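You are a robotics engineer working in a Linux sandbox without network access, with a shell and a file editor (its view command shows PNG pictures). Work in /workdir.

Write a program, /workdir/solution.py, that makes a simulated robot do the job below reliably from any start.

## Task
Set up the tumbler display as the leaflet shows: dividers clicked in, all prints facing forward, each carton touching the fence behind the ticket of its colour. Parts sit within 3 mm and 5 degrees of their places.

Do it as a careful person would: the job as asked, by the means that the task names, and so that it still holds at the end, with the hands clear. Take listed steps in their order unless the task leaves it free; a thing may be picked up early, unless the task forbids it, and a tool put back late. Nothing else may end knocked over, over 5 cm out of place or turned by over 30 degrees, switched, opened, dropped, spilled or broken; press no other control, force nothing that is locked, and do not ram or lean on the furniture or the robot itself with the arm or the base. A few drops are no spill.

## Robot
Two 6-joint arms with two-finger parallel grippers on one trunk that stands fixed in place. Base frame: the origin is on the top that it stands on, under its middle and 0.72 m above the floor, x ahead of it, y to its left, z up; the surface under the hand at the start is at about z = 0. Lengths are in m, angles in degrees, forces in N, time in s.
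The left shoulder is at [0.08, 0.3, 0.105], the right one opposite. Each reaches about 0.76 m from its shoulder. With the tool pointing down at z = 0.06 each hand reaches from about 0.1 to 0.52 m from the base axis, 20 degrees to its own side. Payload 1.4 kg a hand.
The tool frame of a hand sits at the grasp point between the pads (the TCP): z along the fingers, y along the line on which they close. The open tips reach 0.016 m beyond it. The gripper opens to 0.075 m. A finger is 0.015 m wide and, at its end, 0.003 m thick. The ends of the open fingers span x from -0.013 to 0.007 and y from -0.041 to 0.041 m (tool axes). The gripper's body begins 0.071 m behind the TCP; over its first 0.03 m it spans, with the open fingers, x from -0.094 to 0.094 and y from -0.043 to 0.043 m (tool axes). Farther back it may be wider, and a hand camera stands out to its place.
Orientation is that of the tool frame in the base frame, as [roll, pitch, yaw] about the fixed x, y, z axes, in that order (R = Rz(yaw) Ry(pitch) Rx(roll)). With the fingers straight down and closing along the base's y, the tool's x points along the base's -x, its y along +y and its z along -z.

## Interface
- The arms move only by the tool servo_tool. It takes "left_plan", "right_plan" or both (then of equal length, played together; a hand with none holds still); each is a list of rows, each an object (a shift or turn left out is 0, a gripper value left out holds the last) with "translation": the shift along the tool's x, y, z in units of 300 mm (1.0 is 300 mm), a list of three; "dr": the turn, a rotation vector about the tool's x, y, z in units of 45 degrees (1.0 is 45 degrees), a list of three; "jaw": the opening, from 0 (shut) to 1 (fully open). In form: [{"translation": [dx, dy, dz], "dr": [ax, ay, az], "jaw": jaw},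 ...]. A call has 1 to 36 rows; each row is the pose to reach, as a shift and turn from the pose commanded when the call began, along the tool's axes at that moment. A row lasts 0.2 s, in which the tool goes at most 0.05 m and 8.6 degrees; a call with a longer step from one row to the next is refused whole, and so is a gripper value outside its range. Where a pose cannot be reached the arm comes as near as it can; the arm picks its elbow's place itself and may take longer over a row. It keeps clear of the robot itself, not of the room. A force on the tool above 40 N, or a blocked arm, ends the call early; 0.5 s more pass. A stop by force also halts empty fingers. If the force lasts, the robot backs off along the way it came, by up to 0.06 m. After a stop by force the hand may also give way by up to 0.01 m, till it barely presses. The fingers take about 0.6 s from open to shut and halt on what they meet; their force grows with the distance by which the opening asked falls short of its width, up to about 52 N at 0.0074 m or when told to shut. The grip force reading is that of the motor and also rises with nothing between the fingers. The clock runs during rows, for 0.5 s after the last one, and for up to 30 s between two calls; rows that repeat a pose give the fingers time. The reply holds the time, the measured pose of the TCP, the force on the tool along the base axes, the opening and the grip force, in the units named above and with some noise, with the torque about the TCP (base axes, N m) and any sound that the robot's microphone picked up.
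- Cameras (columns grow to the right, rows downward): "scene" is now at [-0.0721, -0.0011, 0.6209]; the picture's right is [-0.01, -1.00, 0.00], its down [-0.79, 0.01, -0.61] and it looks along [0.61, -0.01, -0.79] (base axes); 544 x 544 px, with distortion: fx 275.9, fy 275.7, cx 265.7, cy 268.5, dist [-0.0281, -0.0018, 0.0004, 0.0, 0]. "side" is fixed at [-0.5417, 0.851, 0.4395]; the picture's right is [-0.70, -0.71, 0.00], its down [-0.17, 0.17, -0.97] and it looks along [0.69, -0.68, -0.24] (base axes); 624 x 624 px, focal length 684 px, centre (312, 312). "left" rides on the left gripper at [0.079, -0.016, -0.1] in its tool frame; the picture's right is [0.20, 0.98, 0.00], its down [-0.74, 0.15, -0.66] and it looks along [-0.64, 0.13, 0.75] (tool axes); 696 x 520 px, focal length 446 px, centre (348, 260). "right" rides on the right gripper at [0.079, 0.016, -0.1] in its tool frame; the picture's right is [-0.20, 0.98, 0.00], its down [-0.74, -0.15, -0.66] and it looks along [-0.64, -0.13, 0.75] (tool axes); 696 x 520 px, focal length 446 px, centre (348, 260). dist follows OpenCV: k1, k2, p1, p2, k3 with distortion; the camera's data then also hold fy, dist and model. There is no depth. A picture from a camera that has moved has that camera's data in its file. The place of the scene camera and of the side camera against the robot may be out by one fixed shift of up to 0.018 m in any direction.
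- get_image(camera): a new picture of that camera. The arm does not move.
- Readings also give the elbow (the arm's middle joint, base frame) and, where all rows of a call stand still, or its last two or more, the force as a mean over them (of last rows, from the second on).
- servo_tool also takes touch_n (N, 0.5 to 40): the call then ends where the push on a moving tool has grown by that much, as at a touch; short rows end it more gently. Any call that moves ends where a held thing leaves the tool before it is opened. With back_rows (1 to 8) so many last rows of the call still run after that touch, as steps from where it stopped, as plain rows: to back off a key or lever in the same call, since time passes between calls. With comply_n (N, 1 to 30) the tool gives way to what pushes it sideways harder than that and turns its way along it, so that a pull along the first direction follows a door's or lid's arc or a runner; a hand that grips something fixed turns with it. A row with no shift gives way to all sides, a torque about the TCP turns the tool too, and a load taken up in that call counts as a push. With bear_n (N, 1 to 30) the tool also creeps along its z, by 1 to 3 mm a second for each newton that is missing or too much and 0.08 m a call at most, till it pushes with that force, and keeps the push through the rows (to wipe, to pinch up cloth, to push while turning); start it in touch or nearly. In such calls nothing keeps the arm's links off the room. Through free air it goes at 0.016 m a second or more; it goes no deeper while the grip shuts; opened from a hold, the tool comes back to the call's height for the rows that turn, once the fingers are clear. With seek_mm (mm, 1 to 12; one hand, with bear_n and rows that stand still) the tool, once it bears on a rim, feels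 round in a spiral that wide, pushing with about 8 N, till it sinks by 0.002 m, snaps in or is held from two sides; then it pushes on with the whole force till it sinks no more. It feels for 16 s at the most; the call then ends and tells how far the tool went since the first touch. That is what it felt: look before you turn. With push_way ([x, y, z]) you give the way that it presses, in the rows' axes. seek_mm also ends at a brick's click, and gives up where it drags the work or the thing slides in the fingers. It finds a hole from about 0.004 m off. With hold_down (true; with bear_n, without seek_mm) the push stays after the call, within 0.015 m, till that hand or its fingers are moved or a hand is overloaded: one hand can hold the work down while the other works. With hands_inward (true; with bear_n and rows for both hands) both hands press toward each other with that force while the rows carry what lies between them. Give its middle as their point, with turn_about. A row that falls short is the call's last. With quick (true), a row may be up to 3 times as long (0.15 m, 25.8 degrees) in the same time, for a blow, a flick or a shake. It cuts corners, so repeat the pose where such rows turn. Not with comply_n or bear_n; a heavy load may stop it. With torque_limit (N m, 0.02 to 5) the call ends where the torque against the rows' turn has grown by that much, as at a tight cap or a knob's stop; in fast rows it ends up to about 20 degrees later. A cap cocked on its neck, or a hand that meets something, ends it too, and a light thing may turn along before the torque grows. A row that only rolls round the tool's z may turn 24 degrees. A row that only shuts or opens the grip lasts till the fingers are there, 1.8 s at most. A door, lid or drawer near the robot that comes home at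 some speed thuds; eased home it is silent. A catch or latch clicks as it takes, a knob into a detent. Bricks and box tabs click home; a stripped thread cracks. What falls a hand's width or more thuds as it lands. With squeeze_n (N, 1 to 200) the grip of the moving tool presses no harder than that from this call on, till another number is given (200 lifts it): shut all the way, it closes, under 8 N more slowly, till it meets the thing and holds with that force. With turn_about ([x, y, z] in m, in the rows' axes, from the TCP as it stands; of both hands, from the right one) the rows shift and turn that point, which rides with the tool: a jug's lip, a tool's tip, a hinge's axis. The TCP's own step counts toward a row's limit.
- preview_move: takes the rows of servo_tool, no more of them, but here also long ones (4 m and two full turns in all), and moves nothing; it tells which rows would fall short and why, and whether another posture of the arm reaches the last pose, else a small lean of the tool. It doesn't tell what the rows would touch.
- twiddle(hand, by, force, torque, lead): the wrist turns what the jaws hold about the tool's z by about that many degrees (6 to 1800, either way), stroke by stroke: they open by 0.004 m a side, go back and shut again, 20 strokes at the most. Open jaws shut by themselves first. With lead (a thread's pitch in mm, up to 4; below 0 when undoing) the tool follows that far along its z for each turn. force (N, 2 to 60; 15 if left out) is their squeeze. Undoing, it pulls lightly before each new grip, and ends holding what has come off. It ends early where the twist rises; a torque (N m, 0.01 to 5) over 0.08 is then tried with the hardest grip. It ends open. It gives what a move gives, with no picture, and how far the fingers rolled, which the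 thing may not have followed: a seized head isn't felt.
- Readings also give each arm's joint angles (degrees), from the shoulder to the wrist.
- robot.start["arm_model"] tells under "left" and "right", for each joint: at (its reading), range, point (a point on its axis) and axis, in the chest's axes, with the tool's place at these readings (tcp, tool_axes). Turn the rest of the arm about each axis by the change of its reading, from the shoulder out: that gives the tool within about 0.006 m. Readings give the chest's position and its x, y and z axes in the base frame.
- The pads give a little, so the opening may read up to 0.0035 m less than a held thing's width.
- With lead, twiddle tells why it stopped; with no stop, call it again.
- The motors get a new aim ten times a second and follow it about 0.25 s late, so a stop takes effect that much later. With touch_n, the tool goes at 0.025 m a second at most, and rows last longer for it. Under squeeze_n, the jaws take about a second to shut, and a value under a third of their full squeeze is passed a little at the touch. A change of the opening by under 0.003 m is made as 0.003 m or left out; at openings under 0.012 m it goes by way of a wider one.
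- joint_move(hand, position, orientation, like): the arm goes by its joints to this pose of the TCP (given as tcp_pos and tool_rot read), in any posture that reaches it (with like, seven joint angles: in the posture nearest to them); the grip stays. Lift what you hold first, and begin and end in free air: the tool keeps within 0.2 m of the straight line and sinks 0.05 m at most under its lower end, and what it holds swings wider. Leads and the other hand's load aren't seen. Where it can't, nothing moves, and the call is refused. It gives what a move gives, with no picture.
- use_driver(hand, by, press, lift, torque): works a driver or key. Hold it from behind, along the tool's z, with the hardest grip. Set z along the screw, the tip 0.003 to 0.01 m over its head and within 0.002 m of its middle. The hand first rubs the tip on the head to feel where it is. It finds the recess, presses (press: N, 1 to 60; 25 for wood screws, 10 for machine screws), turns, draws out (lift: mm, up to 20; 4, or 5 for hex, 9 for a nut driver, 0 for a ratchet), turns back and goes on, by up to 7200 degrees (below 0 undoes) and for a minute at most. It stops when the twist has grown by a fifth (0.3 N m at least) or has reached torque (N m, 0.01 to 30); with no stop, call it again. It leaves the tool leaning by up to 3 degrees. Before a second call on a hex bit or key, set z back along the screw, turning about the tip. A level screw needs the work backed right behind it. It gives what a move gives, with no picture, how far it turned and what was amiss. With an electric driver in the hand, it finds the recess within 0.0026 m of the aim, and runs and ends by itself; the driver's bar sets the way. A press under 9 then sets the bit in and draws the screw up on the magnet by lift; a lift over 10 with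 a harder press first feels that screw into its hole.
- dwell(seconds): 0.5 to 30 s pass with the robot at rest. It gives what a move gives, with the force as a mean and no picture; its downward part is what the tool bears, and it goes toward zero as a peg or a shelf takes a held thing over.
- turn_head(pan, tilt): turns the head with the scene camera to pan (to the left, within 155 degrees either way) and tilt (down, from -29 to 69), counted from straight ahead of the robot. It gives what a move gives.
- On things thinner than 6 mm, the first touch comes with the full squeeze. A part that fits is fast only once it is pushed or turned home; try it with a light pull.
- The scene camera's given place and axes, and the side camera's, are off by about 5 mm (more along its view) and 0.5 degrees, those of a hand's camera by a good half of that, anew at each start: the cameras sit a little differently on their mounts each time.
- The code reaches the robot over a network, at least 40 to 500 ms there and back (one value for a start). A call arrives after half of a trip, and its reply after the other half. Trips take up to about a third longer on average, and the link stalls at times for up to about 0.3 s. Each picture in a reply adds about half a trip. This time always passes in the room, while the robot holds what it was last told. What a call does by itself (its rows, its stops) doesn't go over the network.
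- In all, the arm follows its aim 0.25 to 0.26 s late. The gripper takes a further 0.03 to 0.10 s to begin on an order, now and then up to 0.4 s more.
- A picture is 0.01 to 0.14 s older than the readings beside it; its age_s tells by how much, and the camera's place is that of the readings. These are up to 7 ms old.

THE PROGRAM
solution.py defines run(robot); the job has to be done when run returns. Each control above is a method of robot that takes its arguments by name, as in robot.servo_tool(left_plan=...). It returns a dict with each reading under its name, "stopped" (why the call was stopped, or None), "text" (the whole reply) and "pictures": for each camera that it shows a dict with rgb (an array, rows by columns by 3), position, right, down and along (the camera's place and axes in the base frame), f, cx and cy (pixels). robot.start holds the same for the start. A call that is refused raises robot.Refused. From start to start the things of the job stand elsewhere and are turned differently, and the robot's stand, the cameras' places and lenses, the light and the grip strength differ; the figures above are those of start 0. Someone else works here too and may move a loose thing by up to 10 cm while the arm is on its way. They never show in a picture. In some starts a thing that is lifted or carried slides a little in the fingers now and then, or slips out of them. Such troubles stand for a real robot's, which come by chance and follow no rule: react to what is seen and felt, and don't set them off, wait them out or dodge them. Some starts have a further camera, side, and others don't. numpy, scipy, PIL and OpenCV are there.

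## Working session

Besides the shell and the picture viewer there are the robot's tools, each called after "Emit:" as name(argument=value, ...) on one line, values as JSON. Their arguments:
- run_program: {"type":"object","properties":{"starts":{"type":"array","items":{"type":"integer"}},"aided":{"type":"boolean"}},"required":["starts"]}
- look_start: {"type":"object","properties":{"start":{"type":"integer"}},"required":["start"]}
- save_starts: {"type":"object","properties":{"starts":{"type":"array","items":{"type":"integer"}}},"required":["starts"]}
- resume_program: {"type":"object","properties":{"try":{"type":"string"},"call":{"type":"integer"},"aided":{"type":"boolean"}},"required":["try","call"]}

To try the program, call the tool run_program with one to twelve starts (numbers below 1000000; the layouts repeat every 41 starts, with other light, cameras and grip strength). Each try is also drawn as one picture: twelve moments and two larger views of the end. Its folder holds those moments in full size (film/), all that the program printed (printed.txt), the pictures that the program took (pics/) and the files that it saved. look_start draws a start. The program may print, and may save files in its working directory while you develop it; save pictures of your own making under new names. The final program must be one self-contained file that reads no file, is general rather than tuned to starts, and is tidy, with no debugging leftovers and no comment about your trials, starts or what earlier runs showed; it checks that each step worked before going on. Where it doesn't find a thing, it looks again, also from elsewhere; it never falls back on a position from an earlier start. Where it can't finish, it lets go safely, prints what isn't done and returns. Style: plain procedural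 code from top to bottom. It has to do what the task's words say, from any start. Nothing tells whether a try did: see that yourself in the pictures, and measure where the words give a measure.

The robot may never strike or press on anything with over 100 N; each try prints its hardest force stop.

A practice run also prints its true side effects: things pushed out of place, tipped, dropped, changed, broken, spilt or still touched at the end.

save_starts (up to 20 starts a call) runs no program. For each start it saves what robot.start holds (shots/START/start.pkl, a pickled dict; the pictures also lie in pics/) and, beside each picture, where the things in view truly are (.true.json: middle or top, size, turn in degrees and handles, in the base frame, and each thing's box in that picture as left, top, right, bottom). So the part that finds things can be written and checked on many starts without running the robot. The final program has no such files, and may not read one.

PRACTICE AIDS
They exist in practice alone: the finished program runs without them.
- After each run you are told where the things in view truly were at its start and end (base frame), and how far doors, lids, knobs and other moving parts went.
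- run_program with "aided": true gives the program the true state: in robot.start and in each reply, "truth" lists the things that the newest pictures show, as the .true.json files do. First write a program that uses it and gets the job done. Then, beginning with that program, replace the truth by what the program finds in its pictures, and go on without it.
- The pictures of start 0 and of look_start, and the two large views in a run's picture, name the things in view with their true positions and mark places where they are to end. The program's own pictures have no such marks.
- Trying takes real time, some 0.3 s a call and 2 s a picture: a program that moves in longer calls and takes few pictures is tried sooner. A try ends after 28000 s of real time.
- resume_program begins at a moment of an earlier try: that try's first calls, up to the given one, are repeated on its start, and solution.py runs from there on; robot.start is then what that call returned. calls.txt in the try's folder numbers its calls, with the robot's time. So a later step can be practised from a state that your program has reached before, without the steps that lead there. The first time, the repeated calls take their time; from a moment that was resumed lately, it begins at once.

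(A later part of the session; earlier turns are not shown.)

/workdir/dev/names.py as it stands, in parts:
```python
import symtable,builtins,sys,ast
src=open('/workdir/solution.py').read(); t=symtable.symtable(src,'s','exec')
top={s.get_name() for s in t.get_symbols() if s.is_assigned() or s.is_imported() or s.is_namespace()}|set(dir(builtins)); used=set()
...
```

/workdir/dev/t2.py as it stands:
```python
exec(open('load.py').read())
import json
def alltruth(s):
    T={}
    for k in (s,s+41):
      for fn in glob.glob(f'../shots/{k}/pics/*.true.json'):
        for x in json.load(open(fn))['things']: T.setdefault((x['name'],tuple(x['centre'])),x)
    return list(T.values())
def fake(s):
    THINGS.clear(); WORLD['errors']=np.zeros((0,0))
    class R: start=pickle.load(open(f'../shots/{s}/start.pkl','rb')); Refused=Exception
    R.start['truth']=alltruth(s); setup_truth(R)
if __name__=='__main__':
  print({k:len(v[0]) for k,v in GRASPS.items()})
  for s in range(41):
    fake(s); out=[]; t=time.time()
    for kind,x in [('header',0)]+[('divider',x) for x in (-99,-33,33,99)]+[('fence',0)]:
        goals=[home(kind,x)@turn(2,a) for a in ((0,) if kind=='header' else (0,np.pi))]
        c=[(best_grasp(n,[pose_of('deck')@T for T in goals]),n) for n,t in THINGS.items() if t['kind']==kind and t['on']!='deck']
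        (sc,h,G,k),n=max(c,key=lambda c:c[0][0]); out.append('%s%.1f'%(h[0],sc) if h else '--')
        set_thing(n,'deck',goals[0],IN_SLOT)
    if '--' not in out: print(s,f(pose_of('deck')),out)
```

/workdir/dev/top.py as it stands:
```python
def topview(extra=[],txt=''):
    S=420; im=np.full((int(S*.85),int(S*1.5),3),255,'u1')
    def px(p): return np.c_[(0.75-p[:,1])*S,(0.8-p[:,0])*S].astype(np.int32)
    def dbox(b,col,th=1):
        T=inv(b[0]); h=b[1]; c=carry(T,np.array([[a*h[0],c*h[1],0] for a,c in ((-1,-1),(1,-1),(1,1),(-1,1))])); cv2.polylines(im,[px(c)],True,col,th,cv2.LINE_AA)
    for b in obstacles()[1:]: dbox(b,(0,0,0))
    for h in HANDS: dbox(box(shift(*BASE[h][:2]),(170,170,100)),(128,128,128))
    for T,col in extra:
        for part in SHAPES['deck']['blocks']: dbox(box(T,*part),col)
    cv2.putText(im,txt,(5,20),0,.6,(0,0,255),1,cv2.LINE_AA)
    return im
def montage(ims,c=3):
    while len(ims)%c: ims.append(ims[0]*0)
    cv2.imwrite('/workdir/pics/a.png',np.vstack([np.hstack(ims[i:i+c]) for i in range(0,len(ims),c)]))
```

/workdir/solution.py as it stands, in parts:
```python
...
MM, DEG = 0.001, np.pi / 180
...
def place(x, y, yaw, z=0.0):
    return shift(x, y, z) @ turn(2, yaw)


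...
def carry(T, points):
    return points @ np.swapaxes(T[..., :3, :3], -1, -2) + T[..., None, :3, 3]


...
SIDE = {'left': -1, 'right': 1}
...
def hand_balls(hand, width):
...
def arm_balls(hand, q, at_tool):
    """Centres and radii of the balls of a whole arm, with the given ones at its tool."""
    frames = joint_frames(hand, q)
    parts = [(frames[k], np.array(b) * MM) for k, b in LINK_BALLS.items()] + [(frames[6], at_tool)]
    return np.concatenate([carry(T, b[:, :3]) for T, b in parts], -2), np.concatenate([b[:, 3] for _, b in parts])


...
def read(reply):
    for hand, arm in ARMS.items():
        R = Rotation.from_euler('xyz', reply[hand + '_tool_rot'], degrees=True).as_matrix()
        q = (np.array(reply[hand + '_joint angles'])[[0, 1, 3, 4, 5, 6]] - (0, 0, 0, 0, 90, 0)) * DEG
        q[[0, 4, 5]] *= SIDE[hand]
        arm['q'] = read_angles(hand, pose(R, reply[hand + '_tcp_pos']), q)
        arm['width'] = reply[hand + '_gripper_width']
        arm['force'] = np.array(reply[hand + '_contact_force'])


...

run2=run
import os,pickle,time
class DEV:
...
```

View /workdir/runs/055_start3005/film.png

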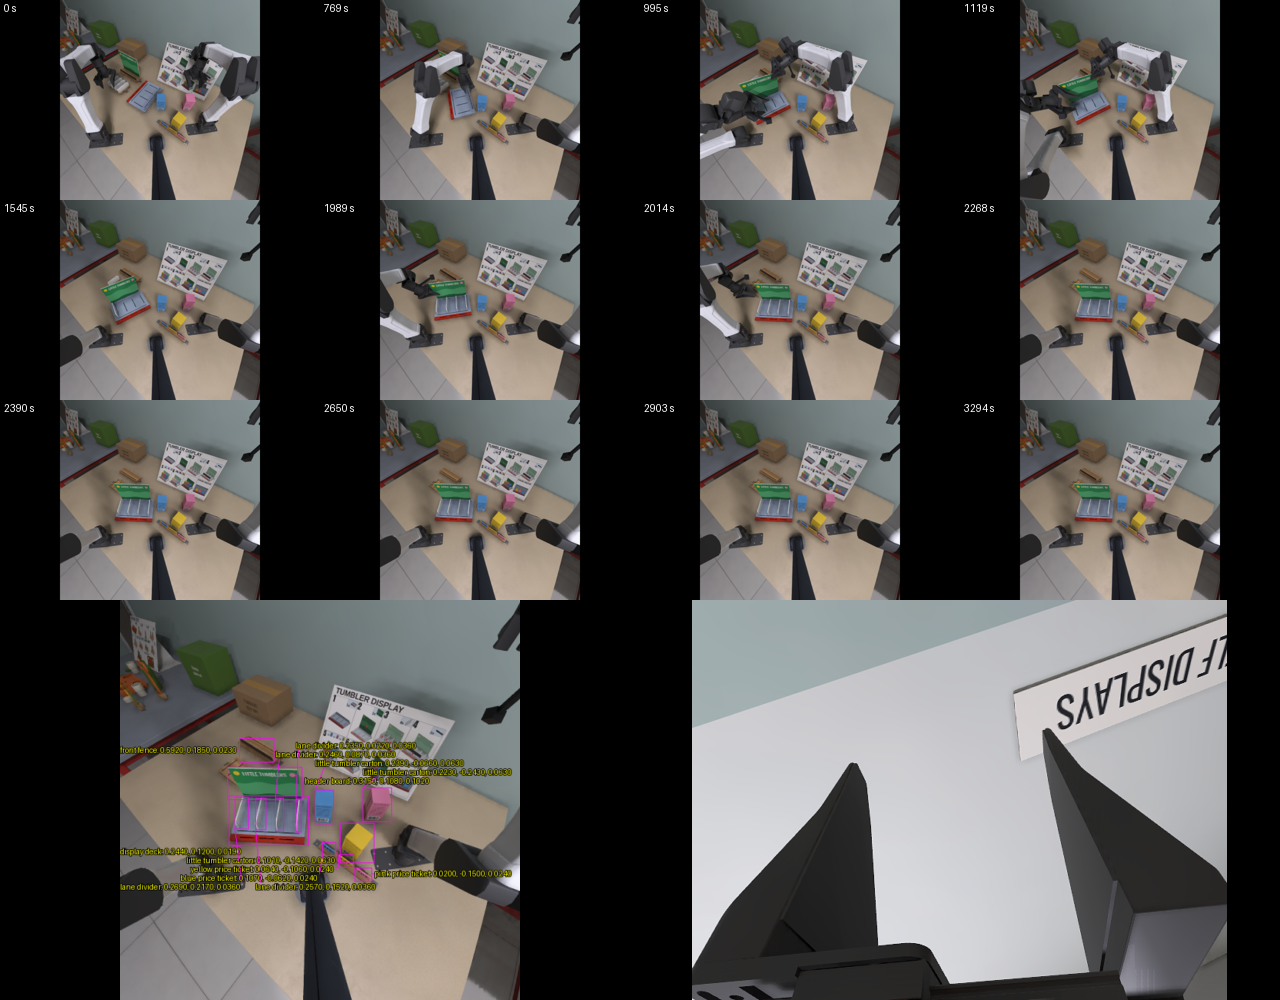

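```bash
cd /workdir; sed -n 1,175p src/f_search.py
```

```text
# ---------------------------------------------------------------- finding things anywhere on the table

# Ranges of hue (degrees) and of saturation.
PAINTS = {'green': (100, 165, 0.3, 1), 'red': (345, 16, 0.45, 1), 'slate': (185, 275, 0.03, 0.33),
          'yellow': (39, 64, 0.48, 1), 'pink': (310, 358, 0.2, 0.7), 'blue': (192, 225, 0.33, 1),
          'wood': (18, 38, 0.42, 0.85), 'table': (15, 55, 0.17, 0.5), 'bare': (15, 55, 0.17, 0.85),
          'white': (0, 359.9, 0, 0.2)}


def spots(xs, ys, zs):
    return np.array(np.meshgrid(xs, ys, zs)).reshape(3, -1).T * MM


# Points that tell a plate's top from its foot, for they don't show its paint: the notches beside a divider's tab,
# the fence's round corners, a ticket's price.
TELLING = {'divider': spots((-49, -45, 45, 49), (-2, 2), (3, 6)), 'fence': spots((-104.3, 104.3), (-1.5, 1.5), [35.3]),
           'ticket': spots(range(-16, 17, 2), [0], range(22, 32, 2))}


def kind_of(name):
    return 'carton' if 'carton' in name else THINGS[name]['kind'] if name in THINGS else name


def paints_of(plate):
    """The paints of a plate's front and of its back."""
    usual = [THINGS[plate].get('colour', 'white'), 'white']
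    return {'fence': ['slate', 'slate'], 'header': ['green', 'white']}.get(plate, usual)


def marks_of(name, rest):
    """Points on a thing with the paints that they show, in equal shares. The first set is the most telling.
    A carton may rest on any of its faces."""
    if 'carton' in name:
        heights = (30, 60, 90, 118)
        points = carry(rest, np.vstack([spots((-22, 0, 22), (-22, 0, 22), [125.2]),
                                        spots((-28.2, 28.2), (-23, 23), heights),
                                        spots((-23, 23), (-28.2, 28.2), heights)]))
        top = points[:, 2] > points[:, 2].max() - 0.003
        return [([name.split()[0]], points[top]), ([name.split()[0]], points[~top])]
    if kind_of(name) in TELLING:
        length, thick, height = SIZE[kind_of(name)]
        xs, zs = np.linspace(-0.4, 0.4, 5) * length, np.array([0.2, 0.5, 0.8]) * height
        around = np.vstack([spots(xs, [0], (-8, height + 8)), spots((-length / 2 - 8, length / 2 + 8), [0], zs)])
        back = int(rest[2, 1] > 0.5)
        face = spots(xs, [(back - 0.5) * (thick + 0.4)], zs)
        return [([paints_of(name)[back]], carry(rest, face)), (['bare'], carry(rest, around))]
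    tickets = np.add.outer((-62, 0, 62), (-19, 0, 19)).ravel()
    return {'deck': [(['red'], spots(range(-115, 116, 23), (-82, -68), [18.2])),
                     (['slate'], spots((-115, -66, 0, 66, 115), (-40, -10, 20, 50), [18.2]))],
            'header rack': [(['green'], spots(range(-96, 97, 32), [-2.2], (50, 85, 120, 150, 188))),
                            (['wood'], spots(range(-105, 106, 35), (-58.2, -22), [21.2]))],
            'divider rack': [(['wood'], np.vstack([spots((-50.2, 50.2), range(-70, 71, 20), [10]),
                                                   spots((-30, 0, 30), (-70, -40, 0, 40, 70), [15.7])])),
                             (['white'], spots((-42, 0, 42), (-60, -20, 20, 60), [62.2])),
                             (['table'], np.vstack([spots((-75, 75), (-60, 0, 60), [1]),
                                                    spots((-30, 30), (-105, 105), [1])]))],
            'ticket rack': [(list(LANES), np.vstack([spots(tickets, (-1.7, 1.7), (20, 39)),
                                                     spots(tickets, [0], [43.2])])),
                            (['wood'], np.vstack([spots(range(-90, 91, 30), (-13.2, 13.2), [8]),
                                                  spots(range(-90, 91, 30), (-8, 8), [15.2])]))],
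            'leaflet stand': [(['white'], carry(LEAFLET_LEAN, spots(range(-200, 201, 50), [-2], range(15, 300, 46)))),
                              (['table'], np.vstack([spots(range(-200, 201, 40), [-20], [1]),
                                                     spots((-230, 230), (0, 20), [1])]))]}[name]


def painted(view, paints):
    """Where the picture shows one of these paints."""
    hue, saturation, value = cv2.split(cv2.cvtColor(view['rgb'] / 255, cv2.COLOR_RGB2HSV))
    out = np.zeros(hue.shape, bool)
    for paint in paints:
        first, last, least, most = PAINTS[paint]
        out |= (((hue - first) % 360 <= (last - first) % 360) & (saturation >= least) & (saturation <= most)
                & (value > np.median(value) * (0.6 if paint == 'white' else 0.2)))
    return out


def edge_match(view, uv, normals, reach):
    """From 1 for points on an edge of their direction in the picture to 0 for those a reach away."""
    ways = np.rint(np.arctan2(normals[..., 1], normals[..., 0]) * WAYS / np.pi).astype(int) % WAYS
    far = pixel(view['far'].transpose(1, 2, 0), uv)
    return np.maximum(0, 1 - np.take_along_axis(far, ways[..., None], -1)[..., 0] / reach)


def guesses(view, model, marks, near, within):
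    """Poses on the table, not far from a point, at which the marks fall on their paints and the model on edges."""
    camera, masks = pose_of(view['camera']), [painted(view, paints) for paints, _ in marks]
    pixels = np.argwhere(masks[0] & (view['free'] > 1))[:, ::-1]
    pixels = pixels[RANDOM.integers(len(pixels), size=100000)] if len(pixels) else pixels
    rays = np.c_[pixels, np.ones(len(pixels))] @ inv(view['K']).T @ camera[:3, :3].T
    yaw = RANDOM.uniform(-np.pi, np.pi, len(rays))
    points = marks[0][1][RANDOM.integers(len(marks[0][1]), size=len(rays))]
    lengths = (points[:, 2] - camera[2, 3]) / np.minimum(rays[:, 2], -0.01)
    tries = np.c_[(camera[:3, 3] + rays * lengths[:, None] - carry(turn(2, yaw), points[:, None])[:, 0])[:, :2], yaw]
    tries = tries[norm(tries[:, :2] - near, axis=1) < within][:20000]
    some = RANDOM.permutation(np.flatnonzero(model['points'][:, 2] > 0.002))[:60]
    ends = np.array([model['points'][some], model['points'][some] + model['ways'][some] * 2 * MM], np.float32)
    for reach in (12, 8, 5) if len(tries) else ():
        if reach < 12:
            noise = RANDOM.normal(size=(60 * len(tries), 3)) * reach * (MM, MM, DEG)
            tries = np.vstack([tries, np.repeat(tries, 60, 0) + noise])
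        poses = (inv(camera) @ place(*tries.T)).astype(np.float32)
        uv, ahead = (project(view, carry(poses, points)) for points in ends)
        score = 0.1 + edge_match(view, uv, (ahead - uv)[..., ::-1] * (1, -1), reach).mean(1)
        for mask, (_, points) in zip(masks, marks):
            points = carry(poses, points.astype(np.float32))
            uv = project(view, points)
            score *= (0.05 + np.where(points[..., 2] < pixel(view['free'], uv), pixel(mask, uv), 0.3).mean(1)) ** 0.7
        rest, tries = tries[np.argsort(-score)[:3000]], []
        while len(rest) and len(tries) < 60:
            tries.append(rest[0])
            apart = rest - rest[0]
            rest = rest[np.hypot(norm(apart[:, :2], axis=1) / 0.015, wrap(apart[:, 2]) / 0.3) > 1]
        tries = np.array(tries)
    return place(*tries.T)


def search(view, name, rest, near, within):
    """Looks for a thing that rests on the table in a certain way, within a distance of a point.
    Gives how well the best pose fits, from 0 to 1, and that pose."""
    camera, marks, kind = pose_of(view['camera']), marks_of(name, rest), kind_of(name)
    riders = riders_of(name)
    solids = [(SHAPES[kind], rest)] + [(THINGS[part]['shape'], THINGS[part]['at']) for part in riders]
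    if name not in THINGS:
        solids += [(SHAPES[part.split()[0]], at) for part, at in RACKS.get(name, {}).items()]
    model, own = joined(solids), [box(at, *part) for solid, at in solids for part in solid['blocks']]
    others = boxes_of([thing for thing in THINGS if thing != name and thing not in riders])
    masks, found = [np.dstack([painted(view, [paint]) for paint in paints]) for paints, _ in marks], []

    def rating(T, share=None):
        boxes, seen_as = own + [(to_box @ T, half) for to_box, half in others], inv(camera) @ T
        if share is None:
            k, uv, normals = in_sight(view, model, seen_as, boxes)
            share = edge_match(view, uv, normals, 6).sum() / (len(k) + 10)
        for mask, (_, points) in zip(masks, marks):
            at = carry(seen_as, points)
            uv = project(view, at)
            seen = (at[:, 2] < pixel(view['free'], uv)) & ~hidden(points, inv(seen_as)[:3, 3], boxes)
            hits = (pixel(mask, uv[seen]).sum(0) * mask.shape[2] + 0.3) / (seen.sum() + 1.5)
            share *= np.minimum(hits, 1).prod() ** (1 / len(marks) / len(hits))
        return share

    def fits_in(T):
        if kind not in TELLING:
            return gap(carry(T, model['points'][::9]), 0, others) > -0.015
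        alike = THINGS[name].get('decoys', []) + [box(pose_of('deck'), (258, 180, 90), (0, 0, -20))] * (kind == 'fence')
        return gap(carry(T, model['points']), 0, others + alike) > -0.004

    for T in sorted(filter(fits_in, guesses(view, model, marks, near, within)), key=rating, reverse=True)[:6]:
        spread = np.diag([8 * MM, 8 * MM, 3 * MM, 1 * DEG, 1 * DEG, 7 * DEG])
        around = [(to_box @ T, half) for to_box, half in others]
        z, _, share, seen = fit(view, model, inv(camera) @ T, spread, own + around)
        T = T @ nudge(spread @ z)
        level = place(*T[:2, 3], yaw_of(T))
        if kind not in TELLING or fits_in(level):
            found.append((rating(T, share * seen / (seen + 10)), level @ rest))
    DEV.say('  find', name, rest[2, 2] < 0.5, g(sorted([x[0] for x in found])[::-1][:3], 2), found and f(max(found, key=lambda pair: pair[0])[1]))  #D
    return max(found, key=lambda pair: pair[0], default=(0, None))


def visible(view, points):
    """Which of these points (base frame) the camera sees."""
    camera = pose_of(view['camera'])
    at = carry(inv(camera), points)
    in_view = (at[:, 2] > 0.02) & (at[:, 2] < pixel(view['free'], project(view, at)))
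    return in_view & ~hidden(points, camera[:3, 3], boxes_of(THINGS))


def shown(view, points):
    """The pixels of those of these points that the camera sees."""
    return project(view, carry(inv(pose_of(view['camera'])), points[visible(view, points)]))


def shows_face(view, name):
    """Tells whether a view shows a standing plate's paint where its upper half should be."""
```

```bash
cd /workdir/dev; cat t3.py | head -40; cat > wall.py <<'E'
import pickle,sys
exec(open('/workdir/solution.py').read().split('\nrun2=run')[0].replace('DEV.say','(lambda *a:0)'))
L=pickle.load(open('/workdir/runs/055_start3005/log.pkl','rb'))
H=place(0.625,0.153,-135*DEG)
for x in L:
    r=x[6]
    if r['stopped'] and 'force' in r['stopped']:
        h=x[1]; q=(np.array(r[h+'_joint angles'])[[0,1,3,4,5,6]]-(0,0,0,0,90,0))*DEG; q[[0,4,5]]*=SIDE[h]
        c,rad=arm_balls(h,q,hand_balls(h,r[h+'_gripper_width']))
        p=carry(inv(H),c); k=(p[:,1]+rad).argmax()
        print(r['time'],h,(q/DEG).round(),r[h+'_contact_force'],'extent',(p[k]+(0,rad[k],0)).round(3),k,len(rad), r['text'][:0], r['stopped'][:80])
E
python3 wall.py
```

```text
exec(open('t2.py').read().split("if __name__")[0]); exec(open('top.py').read())
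def say(*a):
    if a[0]=='PLAN': out.append('%s%.1f'%(a[4][0],a[3]))
    if 'V' in os.environ: print(*a)
DEV.say=say
def drag_deck(way):
    h,handle,ch,n=deck_grasp(way)
    if not n: return []
    out.append('[%s%s %d/%d %s]'%(h[0],handle[0],n,len(way),g(twist(way[n-1])[[0,1,5]]/(MM,MM,DEG),0)[1:-1])); THINGS['deck']['at']=way[n-1]; return way[n:]
def move_carton(name,spot): THINGS[name]['at']=spot; out.append('t')
def take(h,n,ch): set_thing(n,h,inv(GRASPS[THINGS[n]['kind']][0][ch]),IN_HAND,retries=0); ARMS[h]['away']=GRASPS[THINGS[n]['kind']][2][ch]
park=check_table=lambda *a:0; read_tickets=lambda:1
def set_in(h,n,base,goal,depth): set_thing('place',base,goal,[0]*6); set_thing(n,base,goal,IN_SLOT)
def free_places(name):
    places = place(RANDOM.uniform(0.15, 0.48, 3000), RANDOM.uniform(-0.6, 0.6, 3000), RANDOM.uniform(-np.pi, np.pi, 3000))
    return places[gap(carry(places, spots([0], [0], (10, 120))), 0.04, obstacles(name)[1:]) > 0.035][:250]
def start(s):
    global out
    fake(s); DEV.log=[]; out=[]
    for h in HANDS: ARMS[h]['q']=PARKED[h]
if __name__=='__main__':
  for s in map(int,sys.argv[1:]) if sys.argv[1:] else range(41):
    start(s); t=time.time()
    try:
      for i in range(len(STEPS)):
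        do_step(STEPS[i:])
        if i in (8,11):
            tools=pose_of('deck')@homes('fence',0)[0]@NUDGES['fence'][0]
            out.append('F%.1f'%max(ease(h,np.stack([tools,shift(z=.03)@tools]),0,obstacles('fence')).max() for h in HANDS))
    except Trouble as e: out.append('TROUBLE '+str(e))
    print(s,' '.join(out),'%.0fs'%(time.time()-t),flush=True)
119.3 right [-47.  12.  56.  73.   1. -15.] [1.8, -0.1, 2.7] extent [0.755 0.353 0.406] 42 57  stopped in row 13 (right hand): the force on the tool passed its limit at 40 N (
235.1 right [-60.  18.  62.  83. -64.  34.] [-1.5, 4.7, -3.1] extent [0.831 0.363 0.409] 10 57  stopped in row 18 (right hand): the force on the tool passed its limit at 46 N (
799.5 left [-36.  52.  54.  84.  12. -46.] [14.6, -8.2, -0.7] extent [0.215 0.064 0.175] 10 57  stopped in row 15 (left hand): the force on the tool passed its limit at 55 N (t
```

```bash
cd /workdir; grep -n "DRAG\|  drag \|stopped:\|RAISE\|gripped\|deck ease" runs/055_start3005/out.txt | sed -n 4,75p | cut -c1-200; sed -n 95,186p src/j_deck.py
```

```text
247:RAISE 2 stopped in row 18 (right hand): the force on the tool passed its limit at 46 N (the readings are from after the stop); the commanded pose is now the measured one @ persist recover check_ta
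373:  deck ease [0.15 0.00 0.00 0.00 0.00 0.00 0.00 0.00 0.00 0.00 0.00 0.00] 0.1990295017853386
376:DRAG left deck [-30.0 72.0 38.0 | -180.0 0.0 0.0] 11 of 15 [354.5 45.8 -0.1 | 0.0 0.0 140.8] [294.5 125.8 0.0 | 0.0 0.0 -79.2]
385:  gripped 0.0119 [-3.0 -1.4 1.1 | -0.3 0.2 -0.1]
388:  drag 1 [-54.1 14.7 -0.1 | 0.0 -0.0 -10.0] lag [28.5 8.6 0.2 | 0.0 0.0 -7.0] grip [0.8 1.3 0.3 | 0.5 -5.7 -0.4] 0.0119 [ 4.6 -3.8  0. ]
391:  drag 1 [-54.0 14.6 -0.1 | 0.0 -0.0 -10.0] lag [59.8 11.9 0.3 | 0.1 0.1 -13.4] grip [2.0 1.1 0.2 | 1.1 -13.0 -4.3] 0.0132 [ 12.1 -13.8  -0.2]
394:  drag 1 [-42.0 13.4 -0.1 | 0.0 -0.0 -9.5] lag [89.8 12.5 0.4 | 0.1 0.1 -20.2] grip [3.1 0.5 -1.0 | 2.9 -16.8 -10.8] 0.0159 [ 12.9 -12.4  -0.5]
397:  drag 2 [-45.0 12.3 -0.1 | 0.0 -0.0 -18.6] lag [98.7 2.8 0.4 | 0.1 0.2 -30.5] grip [4.3 -0.3 -1.6 | 3.3 -16.9 -17.7] 0.0192 [10.8 -6.3  0. ]
400:DRAG left deck [-30.0 72.0 38.0 | -180.0 0.0 0.0] 10 of 14 [333.7 59.9 -0.1 | 0.0 0.0 141.9] [294.5 125.8 0.0 | 0.0 0.0 -79.2]
408:  gripped 0.0119 [-1.4 -2.4 1.5 | 0.1 0.4 0.1]
411:  drag 1 [-45.2 11.1 -0.1 | 0.0 -0.0 -18.3] lag [15.8 6.3 0.1 | 0.1 -0.0 -12.5] grip [1.5 2.1 0.3 | -0.0 -3.2 -2.6] 0.0127 [ 5.1 -5.4  0.2]
414:  drag 1 [-45.4 10.9 -0.1 | 0.0 -0.0 -18.2] lag [32.8 7.9 0.2 | 0.2 -0.0 -24.4] grip [1.6 1.0 -0.3 | 0.7 -7.7 -11.5] 0.017 [ 6.4 -5.8  1. ]
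417:  drag 1 [-45.4 10.7 -0.1 | 0.0 -0.0 -18.0] lag [50.2 6.3 0.4 | 0.3 -0.1 -36.7] grip [1.4 0.3 -1.6 | 2.4 -11.9 -22.6] 0.0216 [ 8.5 -7.6 -0.9]
420:  drag 1 [-38.5 12.3 -0.1 | -0.0 -0.0 -14.4] lag [67.2 1.1 0.5 | 0.4 -0.1 -48.6] grip [1.2 0.2 -3.8 | 4.8 -15.7 -32.8] 0.0267 [10.5 -4.9 -3. ]
423:  drag 1 [-27.2 14.8 -0.1 | -0.0 -0.0 -10.1] lag [83.5 3.1 0.6 | 0.4 -0.1 -56.7] grip [2.8 0.5 -9.8 | 8.1 -17.8 -41.6] 0.0294 [11.  -4.3 -3. ]
426:  drag 1 [-16.0 15.5 -0.1 | -0.0 -0.0 -7.0] lag [94.0 13.8 0.7 | 0.4 -0.1 -61.5] grip [4.1 1.6 -10.9 | 9.4 -17.9 -44.3] 0.0297 [12.9 -8.7 -1. ]
429:  drag 1 [-3.8 13.1 -0.1 | -0.0 -0.0 -3.4] lag [90.8 25.4 0.6 | 0.4 -0.1 -61.4] grip [5.2 2.5 -10.2 | 10.2 -16.7 -44.4] 0.0302 [14.5 -9.4 -4.3]
432:DRAG left deck [-30.0 72.0 38.0 | 179.6 -0.0 11.8] 8 of 12 [292.5 72.1 -0.1 | 0.0 -0.0 157.5] [294.5 125.8 0.0 | 0.0 0.0 -79.2]
440:  gripped 0.0032 [0.6 -5.3 -14.8 | 0.8 -1.3 0.2]
441:RAISE 3 the deck is not where it was @ persist do_step arrange drag_deck close_on lose call 188
459:  deck ease [0.00 0.00 0.00 0.00 0.00 0.00 0.00 0.00 0.00 0.00 0.00 0.00] 0.0
464:DRAG left deck [-30.0 72.0 38.0 | 179.6 -0.0 11.8] 9 of 13 [293.0 71.7 0.0 | -0.0 -0.0 157.9] [273.0 131.7 0.0 | 0.0 0.0 -72.1]
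472:  gripped 0.0 [-0.2 -5.9 -16.6 | 0.2 -1.1 -0.2]
473:RAISE 4 the deck is not where it was @ persist do_step arrange drag_deck close_on lose call 204
488:  deck ease [0.00 0.00 0.00 0.00 0.00 0.00 0.00 0.00 0.00 0.00 0.00 0.00] 0.0
493:DRAG left deck [-30.0 72.0 38.0 | 179.6 -0.0 11.8] 9 of 13 [293.2 71.3 0.0 | -0.0 -0.0 157.9] [273.2 131.3 0.0 | 0.0 0.0 -72.1]
501:  gripped 0.0 [0.7 -5.7 -16.6 | 0.3 -1.5 0.2]
502:RAISE 5 the deck is not where it was @ persist do_step arrange drag_deck close_on lose call 220
517:  deck ease [0.00 0.00 0.00 0.00 0.00 0.00 0.00 0.00 0.00 0.00 0.00 0.00] 0.0
522:DRAG left deck [-30.0 72.0 38.0 | 179.6 -0.0 11.8] 9 of 13 [293.4 70.9 0.0 | -0.0 -0.0 157.9] [273.4 130.9 0.0 | 0.0 0.0 -72.1]
530:  gripped 0.0 [0.5 -5.8 -16.8 | 0.8 -1.2 0.2]
531:RAISE 6 the deck is not where it was @ persist do_step arrange drag_deck close_on lose call 236
546:  deck ease [0.00 0.00 0.00 0.00 0.00 0.00 0.00 0.00 0.00 0.00 0.00 0.00] 0.0
551:DRAG left deck [-30.0 72.0 38.0 | 179.6 -0.0 11.8] 9 of 13 [293.5 70.5 -0.0 | -0.0 -0.0 157.9] [273.5 130.5 0.0 | 0.0 0.0 -72.1]
559:  gripped 0.0 [0.1 -4.8 -16.4 | 0.5 -1.3 0.2]
560:RAISE 7 the deck is not where it was @ persist do_step arrange drag_deck close_on lose call 252
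575:  deck ease [0.00 0.00 0.00 0.00 0.00 0.00 0.00 0.00 0.00 0.00 0.00 0.00] 0.0
580:DRAG left deck [-30.0 72.0 38.0 | 179.6 -0.0 11.8] 9 of 13 [293.7 70.3 -0.0 | -0.0 -0.0 157.9] [273.7 130.3 0.0 | 0.0 0.0 -72.1]
588:  gripped 0.0 [0.5 -6.1 -16.8 | 0.2 -1.3 -0.0]
589:RAISE 8 the deck is not where it was @ persist do_step arrange drag_deck close_on lose call 268
604:  deck ease [0.00 0.00 0.00 0.00 0.00 0.00 0.00 0.00 0.00 0.00 0.00 0.00] 0.0
609:DRAG left deck [-30.0 72.0 38.0 | 179.6 -0.0 11.8] 9 of 13 [293.7 70.0 -0.0 | -0.0 -0.0 157.9] [273.7 130.0 0.0 | 0.0 0.0 -72.1]
617:  gripped 0.0122 [-0.1 -1.4 -1.5 | -1.0 0.4 -0.2]
620:  drag 1 [-40.6 18.0 -0.0 | -0.0 0.0 -19.6] lag [12.8 11.4 2.0 | 1.9 0.2 -13.4] grip [2.0 1.1 0.8 | 2.0 -3.7 -2.9] 0.013 [ 6.7 -9.1  2.9]
623:  drag 1 [-40.8 18.1 -0.0 | 0.0 0.0 -19.7] lag [29.9 18.4 4.5 | 3.6 0.5 -26.0] grip [2.7 0.5 1.2 | 5.8 -8.7 -13.3] 0.0186 [ 3.4 -4.4  1.6]
626:  drag 1 [-39.9 16.1 -0.0 | 0.0 0.0 -17.0] lag [47.1 22.1 6.9 | 5.4 0.7 -39.2] grip [4.5 0.3 1.0 | 10.3 -11.8 -23.7] 0.0246 [ 5.  -5.3  1.1]
629:  drag 1 [-32.6 12.3 -0.0 | 0.0 0.0 -13.0] lag [67.5 21.3 9.7 | 6.8 0.9 -48.7] grip [6.7 0.2 0.1 | 13.3 -14.9 -31.1] 0.0286 [10.5 -4.8  0. ]
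632:  drag 2 [-21.9 35.1 -0.0 | 0.0 0.0 -19.7] lag [73.8 30.1 10.8 | 8.2 1.0 -58.8] grip [10.8 4.1 -8.3 | 19.0 -15.1 -41.9] 0.0297 [13.5 -5.9  0. ]
633:  stopped: stopped in row 2 (left hand): the held thing left the tool; the commanded pose is now the measured one []
636:  drag 2 [40.6 14.0 -0.0 | 0.0 0.0 -18.3] lag [82.0 41.6 12.1 | 9.6 1.2 -69.1] grip [1.9 27.6 -2.1 | 10.0 0.1 -57.4] 0.0 [ 1.5 -0.4  0.5]
639:DRAG left deck [-90.0 72.0 38.0 | 179.6 -0.0 11.8] 10 of 12 [215.0 92.0 -0.0 | -0.0 -0.0 169.8] [273.7 130.0 0.0 | 0.0 0.0 -72.1]
647:  gripped 0.0119 [0.9 0.2 1.8 | -0.1 0.3 -0.1]
650:  drag 1 [27.8 10.4 -0.0 | 0.0 0.0 -10.2] lag [-38.5 39.1 -5.2 | 1.8 0.0 -12.9] grip [0.2 -0.0 -0.2 | 2.6 2.7 -0.2] 0.0124 [-6.4 -4.2  0.2]
653:  drag 1 [20.0 13.5 -0.0 | 0.0 0.0 -2.8] lag [-50.3 49.4 -6.8 | 1.9 0.0 -14.1] grip [-1.1 0.3 -0.4 | 4.4 4.8 -0.1] 0.013 [-11.3 -11.9  -0.1]
656:  drag 1 [16.4 17.5 -0.0 | 0.0 0.0 -0.5] lag [-57.2 52.9 -7.7 | 1.3 0.0 -9.1] grip [-1.5 0.5 -1.6 | 6.5 7.1 0.3] 0.0135 [-12.  -17.1  -2.8]
659:  drag 1 [12.8 21.5 -0.0 | 0.0 0.0 1.3] lag [-67.4 68.0 -9.1 | 1.0 0.0 -7.3] grip [-1.5 0.8 -8.4 | 8.8 8.4 0.7] 0.0135 [-11.5 -22.3  -1.7]
662:  drag 1 [11.2 21.2 -0.0 | 0.0 0.0 1.6] lag [-70.9 78.9 -9.5 | 0.5 0.0 -3.9] grip [0.1 0.7 -7.0 | 8.5 8.6 0.9] 0.0135 [-11.3 -24.4   0.3]
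665:DRAG left deck [-90.0 72.0 38.0 | 179.6 -0.0 11.8] 10 of 12 [242.6 79.4 -0.0 | 0.0 0.0 -171.1] [273.7 130.0 0.0 | 0.0 0.0 -72.1]
673:  gripped 0.0119 [1.7 -0.7 1.4 | -0.3 0.1 0.0]
676:  drag 1 [12.6 27.8 -0.0 | -0.0 0.0 1.7] lag [-11.5 24.8 -1.4 | -0.2 -0.0 1.3] grip [0.6 0.7 0.2 | 2.0 -0.1 0.3] 0.0122 [  0.6 -11.2  -0.1]
679:  drag 1 [11.6 26.7 -0.0 | -0.0 0.0 1.7] lag [-20.4 44.0 -2.5 | -0.4 -0.0 3.1] grip [0.4 1.2 0.2 | 5.1 1.0 0.7] 0.0132 [ -2.4 -17.7   0. ]
682:  drag 1 [11.5 22.7 -0.0 | -0.0 0.0 1.7] lag [-29.6 64.0 -3.7 | -0.6 -0.0 4.6] grip [0.2 1.5 -1.2 | 7.1 2.5 1.6] 0.0135 [ -7.4 -20.8  -0.6]
685:  drag 1 [11.5 19.0 -0.0 | -0.0 0.0 1.4] lag [-39.8 76.8 -5.0 | -0.8 -0.0 6.2] grip [-0.3 2.0 -5.4 | 9.8 4.8 2.5] 0.0138 [ -7.3 -24.8   1.3]
688:  drag 2 [16.0 18.4 -0.0 | -0.0 0.0 -7.2] lag [-49.2 107.7 -6.1 | 0.2 0.0 -1.8] grip [1.4 5.2 -14.7 | 13.3 5.5 2.5] 0.0138 [ -3.6 -24.8   2.1]
691:  deck ease [0.00 0.00 0.00 0.00 0.00 0.00 0.00 0.00 0.00 0.00 0.00 0.00] 0.0
694:DRAG left deck [-90.0 72.0 38.0 | 179.6 -0.0 11.8] 7 of 10 [244.6 80.3 -0.0 | 0.0 0.0 -170.8] [284.6 140.3 0.0 | 0.0 0.0 -70.8]
702:  gripped 0.0119 [0.5 -0.3 1.0 | 0.3 0.4 0.0]
705:  drag 1 [17.1 37.0 -0.0 | -0.0 0.0 -18.2] lag [-18.2 52.1 -2.8 | 1.9 -0.1 -13.4] grip [0.3 1.5 -0.3 | 9.8 -0.5 -1.0] 0.0151 [  0.2 -17.2  -2. ]
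708:  drag 1 [21.9 42.0 -0.0 | -0.0 0.0 -14.5] lag [-22.0 104.1 -3.6 | 3.5 -0.1 -25.6] grip [2.3 8.4 -14.5 | 18.0 0.6 -1.6] 0.0184 [ -2.9 -25.4  -0.9]
711:  deck ease [0.00 0.00 0.00 0.00 0.00 0.00 0.00 0.00 0.00 0.00 0.00 0.00] 0.0
714:DRAG left deck [-90.0 72.0 38.0 | 179.6 -0.0 11.8] 9 of 11 [247.0 77.0 -0.0 | 0.0 0.0 -169.6] [267.0 157.0 0.0 | 0.0 0.0 -69.6]
722:  gripped 0.0119 [0.4 -0.2 2.1 | 0.0 0.4 -0.1]
def deck_grasp(way):
    """The hand, the handle (the deck's ridge, or the header once that is in it) and the grasp that bring the deck
    farthest along these poses, and over how many of them."""
    handle = 'header' if THINGS['header']['on'] == 'deck' else 'deck'
    here, grasps, best = pose_of('deck'), inv(pose_of('deck')) @ pose_of(handle) @ GRASPS[handle][0], (0, None, None, 0)
    lead = np.clip(wrap(yaw_of(way[-1]) - yaw_of(here)), -25 * DEG, 25 * DEG)
    tools = np.array(way)[:, None] @ grasps
    ahead = shift(*tools[..., :3, 3].T).swapaxes(0, 1)
    ahead = ahead @ turn(2, lead) @ inv(ahead) @ tools
    for hand in HANDS:
        start = ease(hand, taking(handle, pose_of(handle))[:2], HANDLING[handle]['opening'], obstacles(handle))
        along = ease(hand, np.stack([tools, ahead]), 0.02, obstacles(*on_deck()))
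        along = np.minimum.accumulate(np.minimum(start, along))
        score = np.sqrt(np.clip(along, 0, 0.5)).sum(0) * (1 - 0.3 * GRASPS[handle][1] - 2 * grasps[:, 2, 3])
        if score.max() > best[0]:
            best = (score.max(), hand, score.argmax(), (along[:, score.argmax()] > 0).sum())
    return best[1], handle, best[2], best[3]


def grips_for(way):
    """How many grips it takes to bring the deck along these poses; 5 stands for too many."""
    here, grips = THINGS['deck']['at'], 0
    while way and grips < 5:
        count = deck_grasp(way)[3]
        THINGS['deck']['at'], way, grips = way[count - 1], way[count:], grips + 1 if count else 5
    THINGS['deck']['at'] = here
    return grips


def drag_deck(way):
    """Slides the deck along these poses, as far as one grip allows. The grip gives, so the hand has to lead;
    it bears down on the header to keep that in its slot. Gives the poses that are left."""
    hand, handle, chosen, count = deck_grasp(way)
    if not count:
        return []
    DEV.say('DRAG', hand, handle, f(GRASPS[handle][0][chosen]), count, 'of', len(way), f(pose_of('deck')), f(way[-1]))  #D
    park(other(hand))
    close_on(hand, handle, chosen, (RIDGE[0] if handle == 'deck' else SIZE[handle])[1] * MM)
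    start = pose_of('deck')
    aim, grasp, spent = pose_of(hand), inv(start) @ pose_of(hand), 0
    for _ in range(count + 6):
        here, before = pose_of('deck'), pose_of(hand)
        sizes = deck_steps(here, np.array(way[:count]))
        k = min(sizes.argmin() + (2 if sizes.min() < 1 else 1), count - 1)
        miss = twist(inv(here) @ way[k]) * (1, 1, 0, 0, 0, 1) * min(0.9, 2 / sizes[k])
        lag = twist(inv(here @ grasp) @ here @ nudge(miss) @ inv(here) @ aim)
        excess = max(1, norm(lag[:3]) / 0.09, norm(lag[3:]) / (60 * DEG))
        goal, spent = here @ grasp @ nudge(lag / excess), spent + (excess > 1)
        if sizes[-1] < 0.4 or spent > 2 or slack(ik(hand, goal)) < 0:
            break
        down = [push((0, 0, -5 * (handle == 'header')), shift(*pose_of(hand)[:3, 3]))] * 2
        stop = glide(hand, [aim, goal], 0.008 if norm(lag[:3]) < 0.04 else 0.004, down)
        aim, moved = pose_of(hand) if stop else goal, twist(inv(here) @ pose_of(hand) @ inv(before) @ here)
        displace('deck', moved * (0.8, 0.8, 0, 0, 0, 0.7), (10, 10, 0, 0, 0, 6))
        found = look(['scene', hand], 'deck')
        DEV.say('  drag', k, f(inv(way[k]) @ pose_of('deck')), 'lag', f(lag), 'grip', f(inv(pose_of('deck') @ grasp) @ pose_of(hand)), ARMS[hand]['width'], ARMS[hand]['force'])  #D
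        if stop or not found or not EMPTY < ARMS[hand]['width'] < 0.03:
            break
    if ARMS[hand]['width'] > EMPTY:
        glide(hand, [aim, pose_of('deck') @ grasp], 0.008, np.zeros((2, 6)))
    let_go(hand, HANDLING[handle]['opening'])
    doubt('deck', (5, 5, 0, 0, 0, 3))
    look(['scene', hand], 'deck')
    sizes = deck_steps(pose_of('deck'), np.array(way))
    if deck_steps(start, pose_of('deck')) < 0.4:
        WORLD['stuck'].append(way[k])
        return []
    return way[sizes.argmin() + (sizes.min() < 0.8):]


def ease_as_it_stands(steps):
    return deck_ease(pose_of('deck')[None], steps, obstacles(*on_deck()))


def arrange(steps):
    """Brings the deck to where the next steps are easy; cartons that hem it in are set aside first."""
    aside = []
    for attempt in range(7):
        eases = ease_as_it_stands(steps)
        now = worth_of(eases)[0]
        DEV.say('  deck ease', g(eases, 2), now)  #D
        if now > 0.8 or (eases[0, 0] > 0.25 and (steps != STEPS or attempt > 1)):
            return
        way, worth = deck_way(steps, now)
        if worth < 0.45 and make_room('deck', 0.3, aside):
            continue
        if not way:
            return
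        for _ in range(5):
            way = drag_deck(way)
            if len(way) < 2 or worth_of(ease_as_it_stands(steps))[0] > worth - 0.05:
                break
```

```bash
cd /workdir; ls; wc -l src/*; ls runs | tail -20
```

```text
dev
pics
runs
shots
solution.py
solution_run053.py
src
src_bak11
src_bak12
src_bak13
src_bak14
start0
tab.py
   193 src/a_geometry.py
    92 src/b_shapes.py
   183 src/c_vision.py
   167 src/d_belief.py
   275 src/e_motion.py
    91 src/f_looking.py
   242 src/f_search.py
   163 src/g_grasps.py
   360 src/h_parts.py
   164 src/i_cartons.py
   186 src/j_deck.py
   256 src/k_fallen.py
   163 src/l_survey.py
   207 src/m_steps.py
    32 src/z_run.py
  2774 total
046_start286
047_start285
048_start3001
048_start3002
049_start285
050_start285
051_start253
051_start285
051_start286
052_start285
053_start3003
053_start3004
053_start3005
053_start3006
054_start3005
054_start3007
054_start3008
055_start285
055_start3005
055_start3009
```

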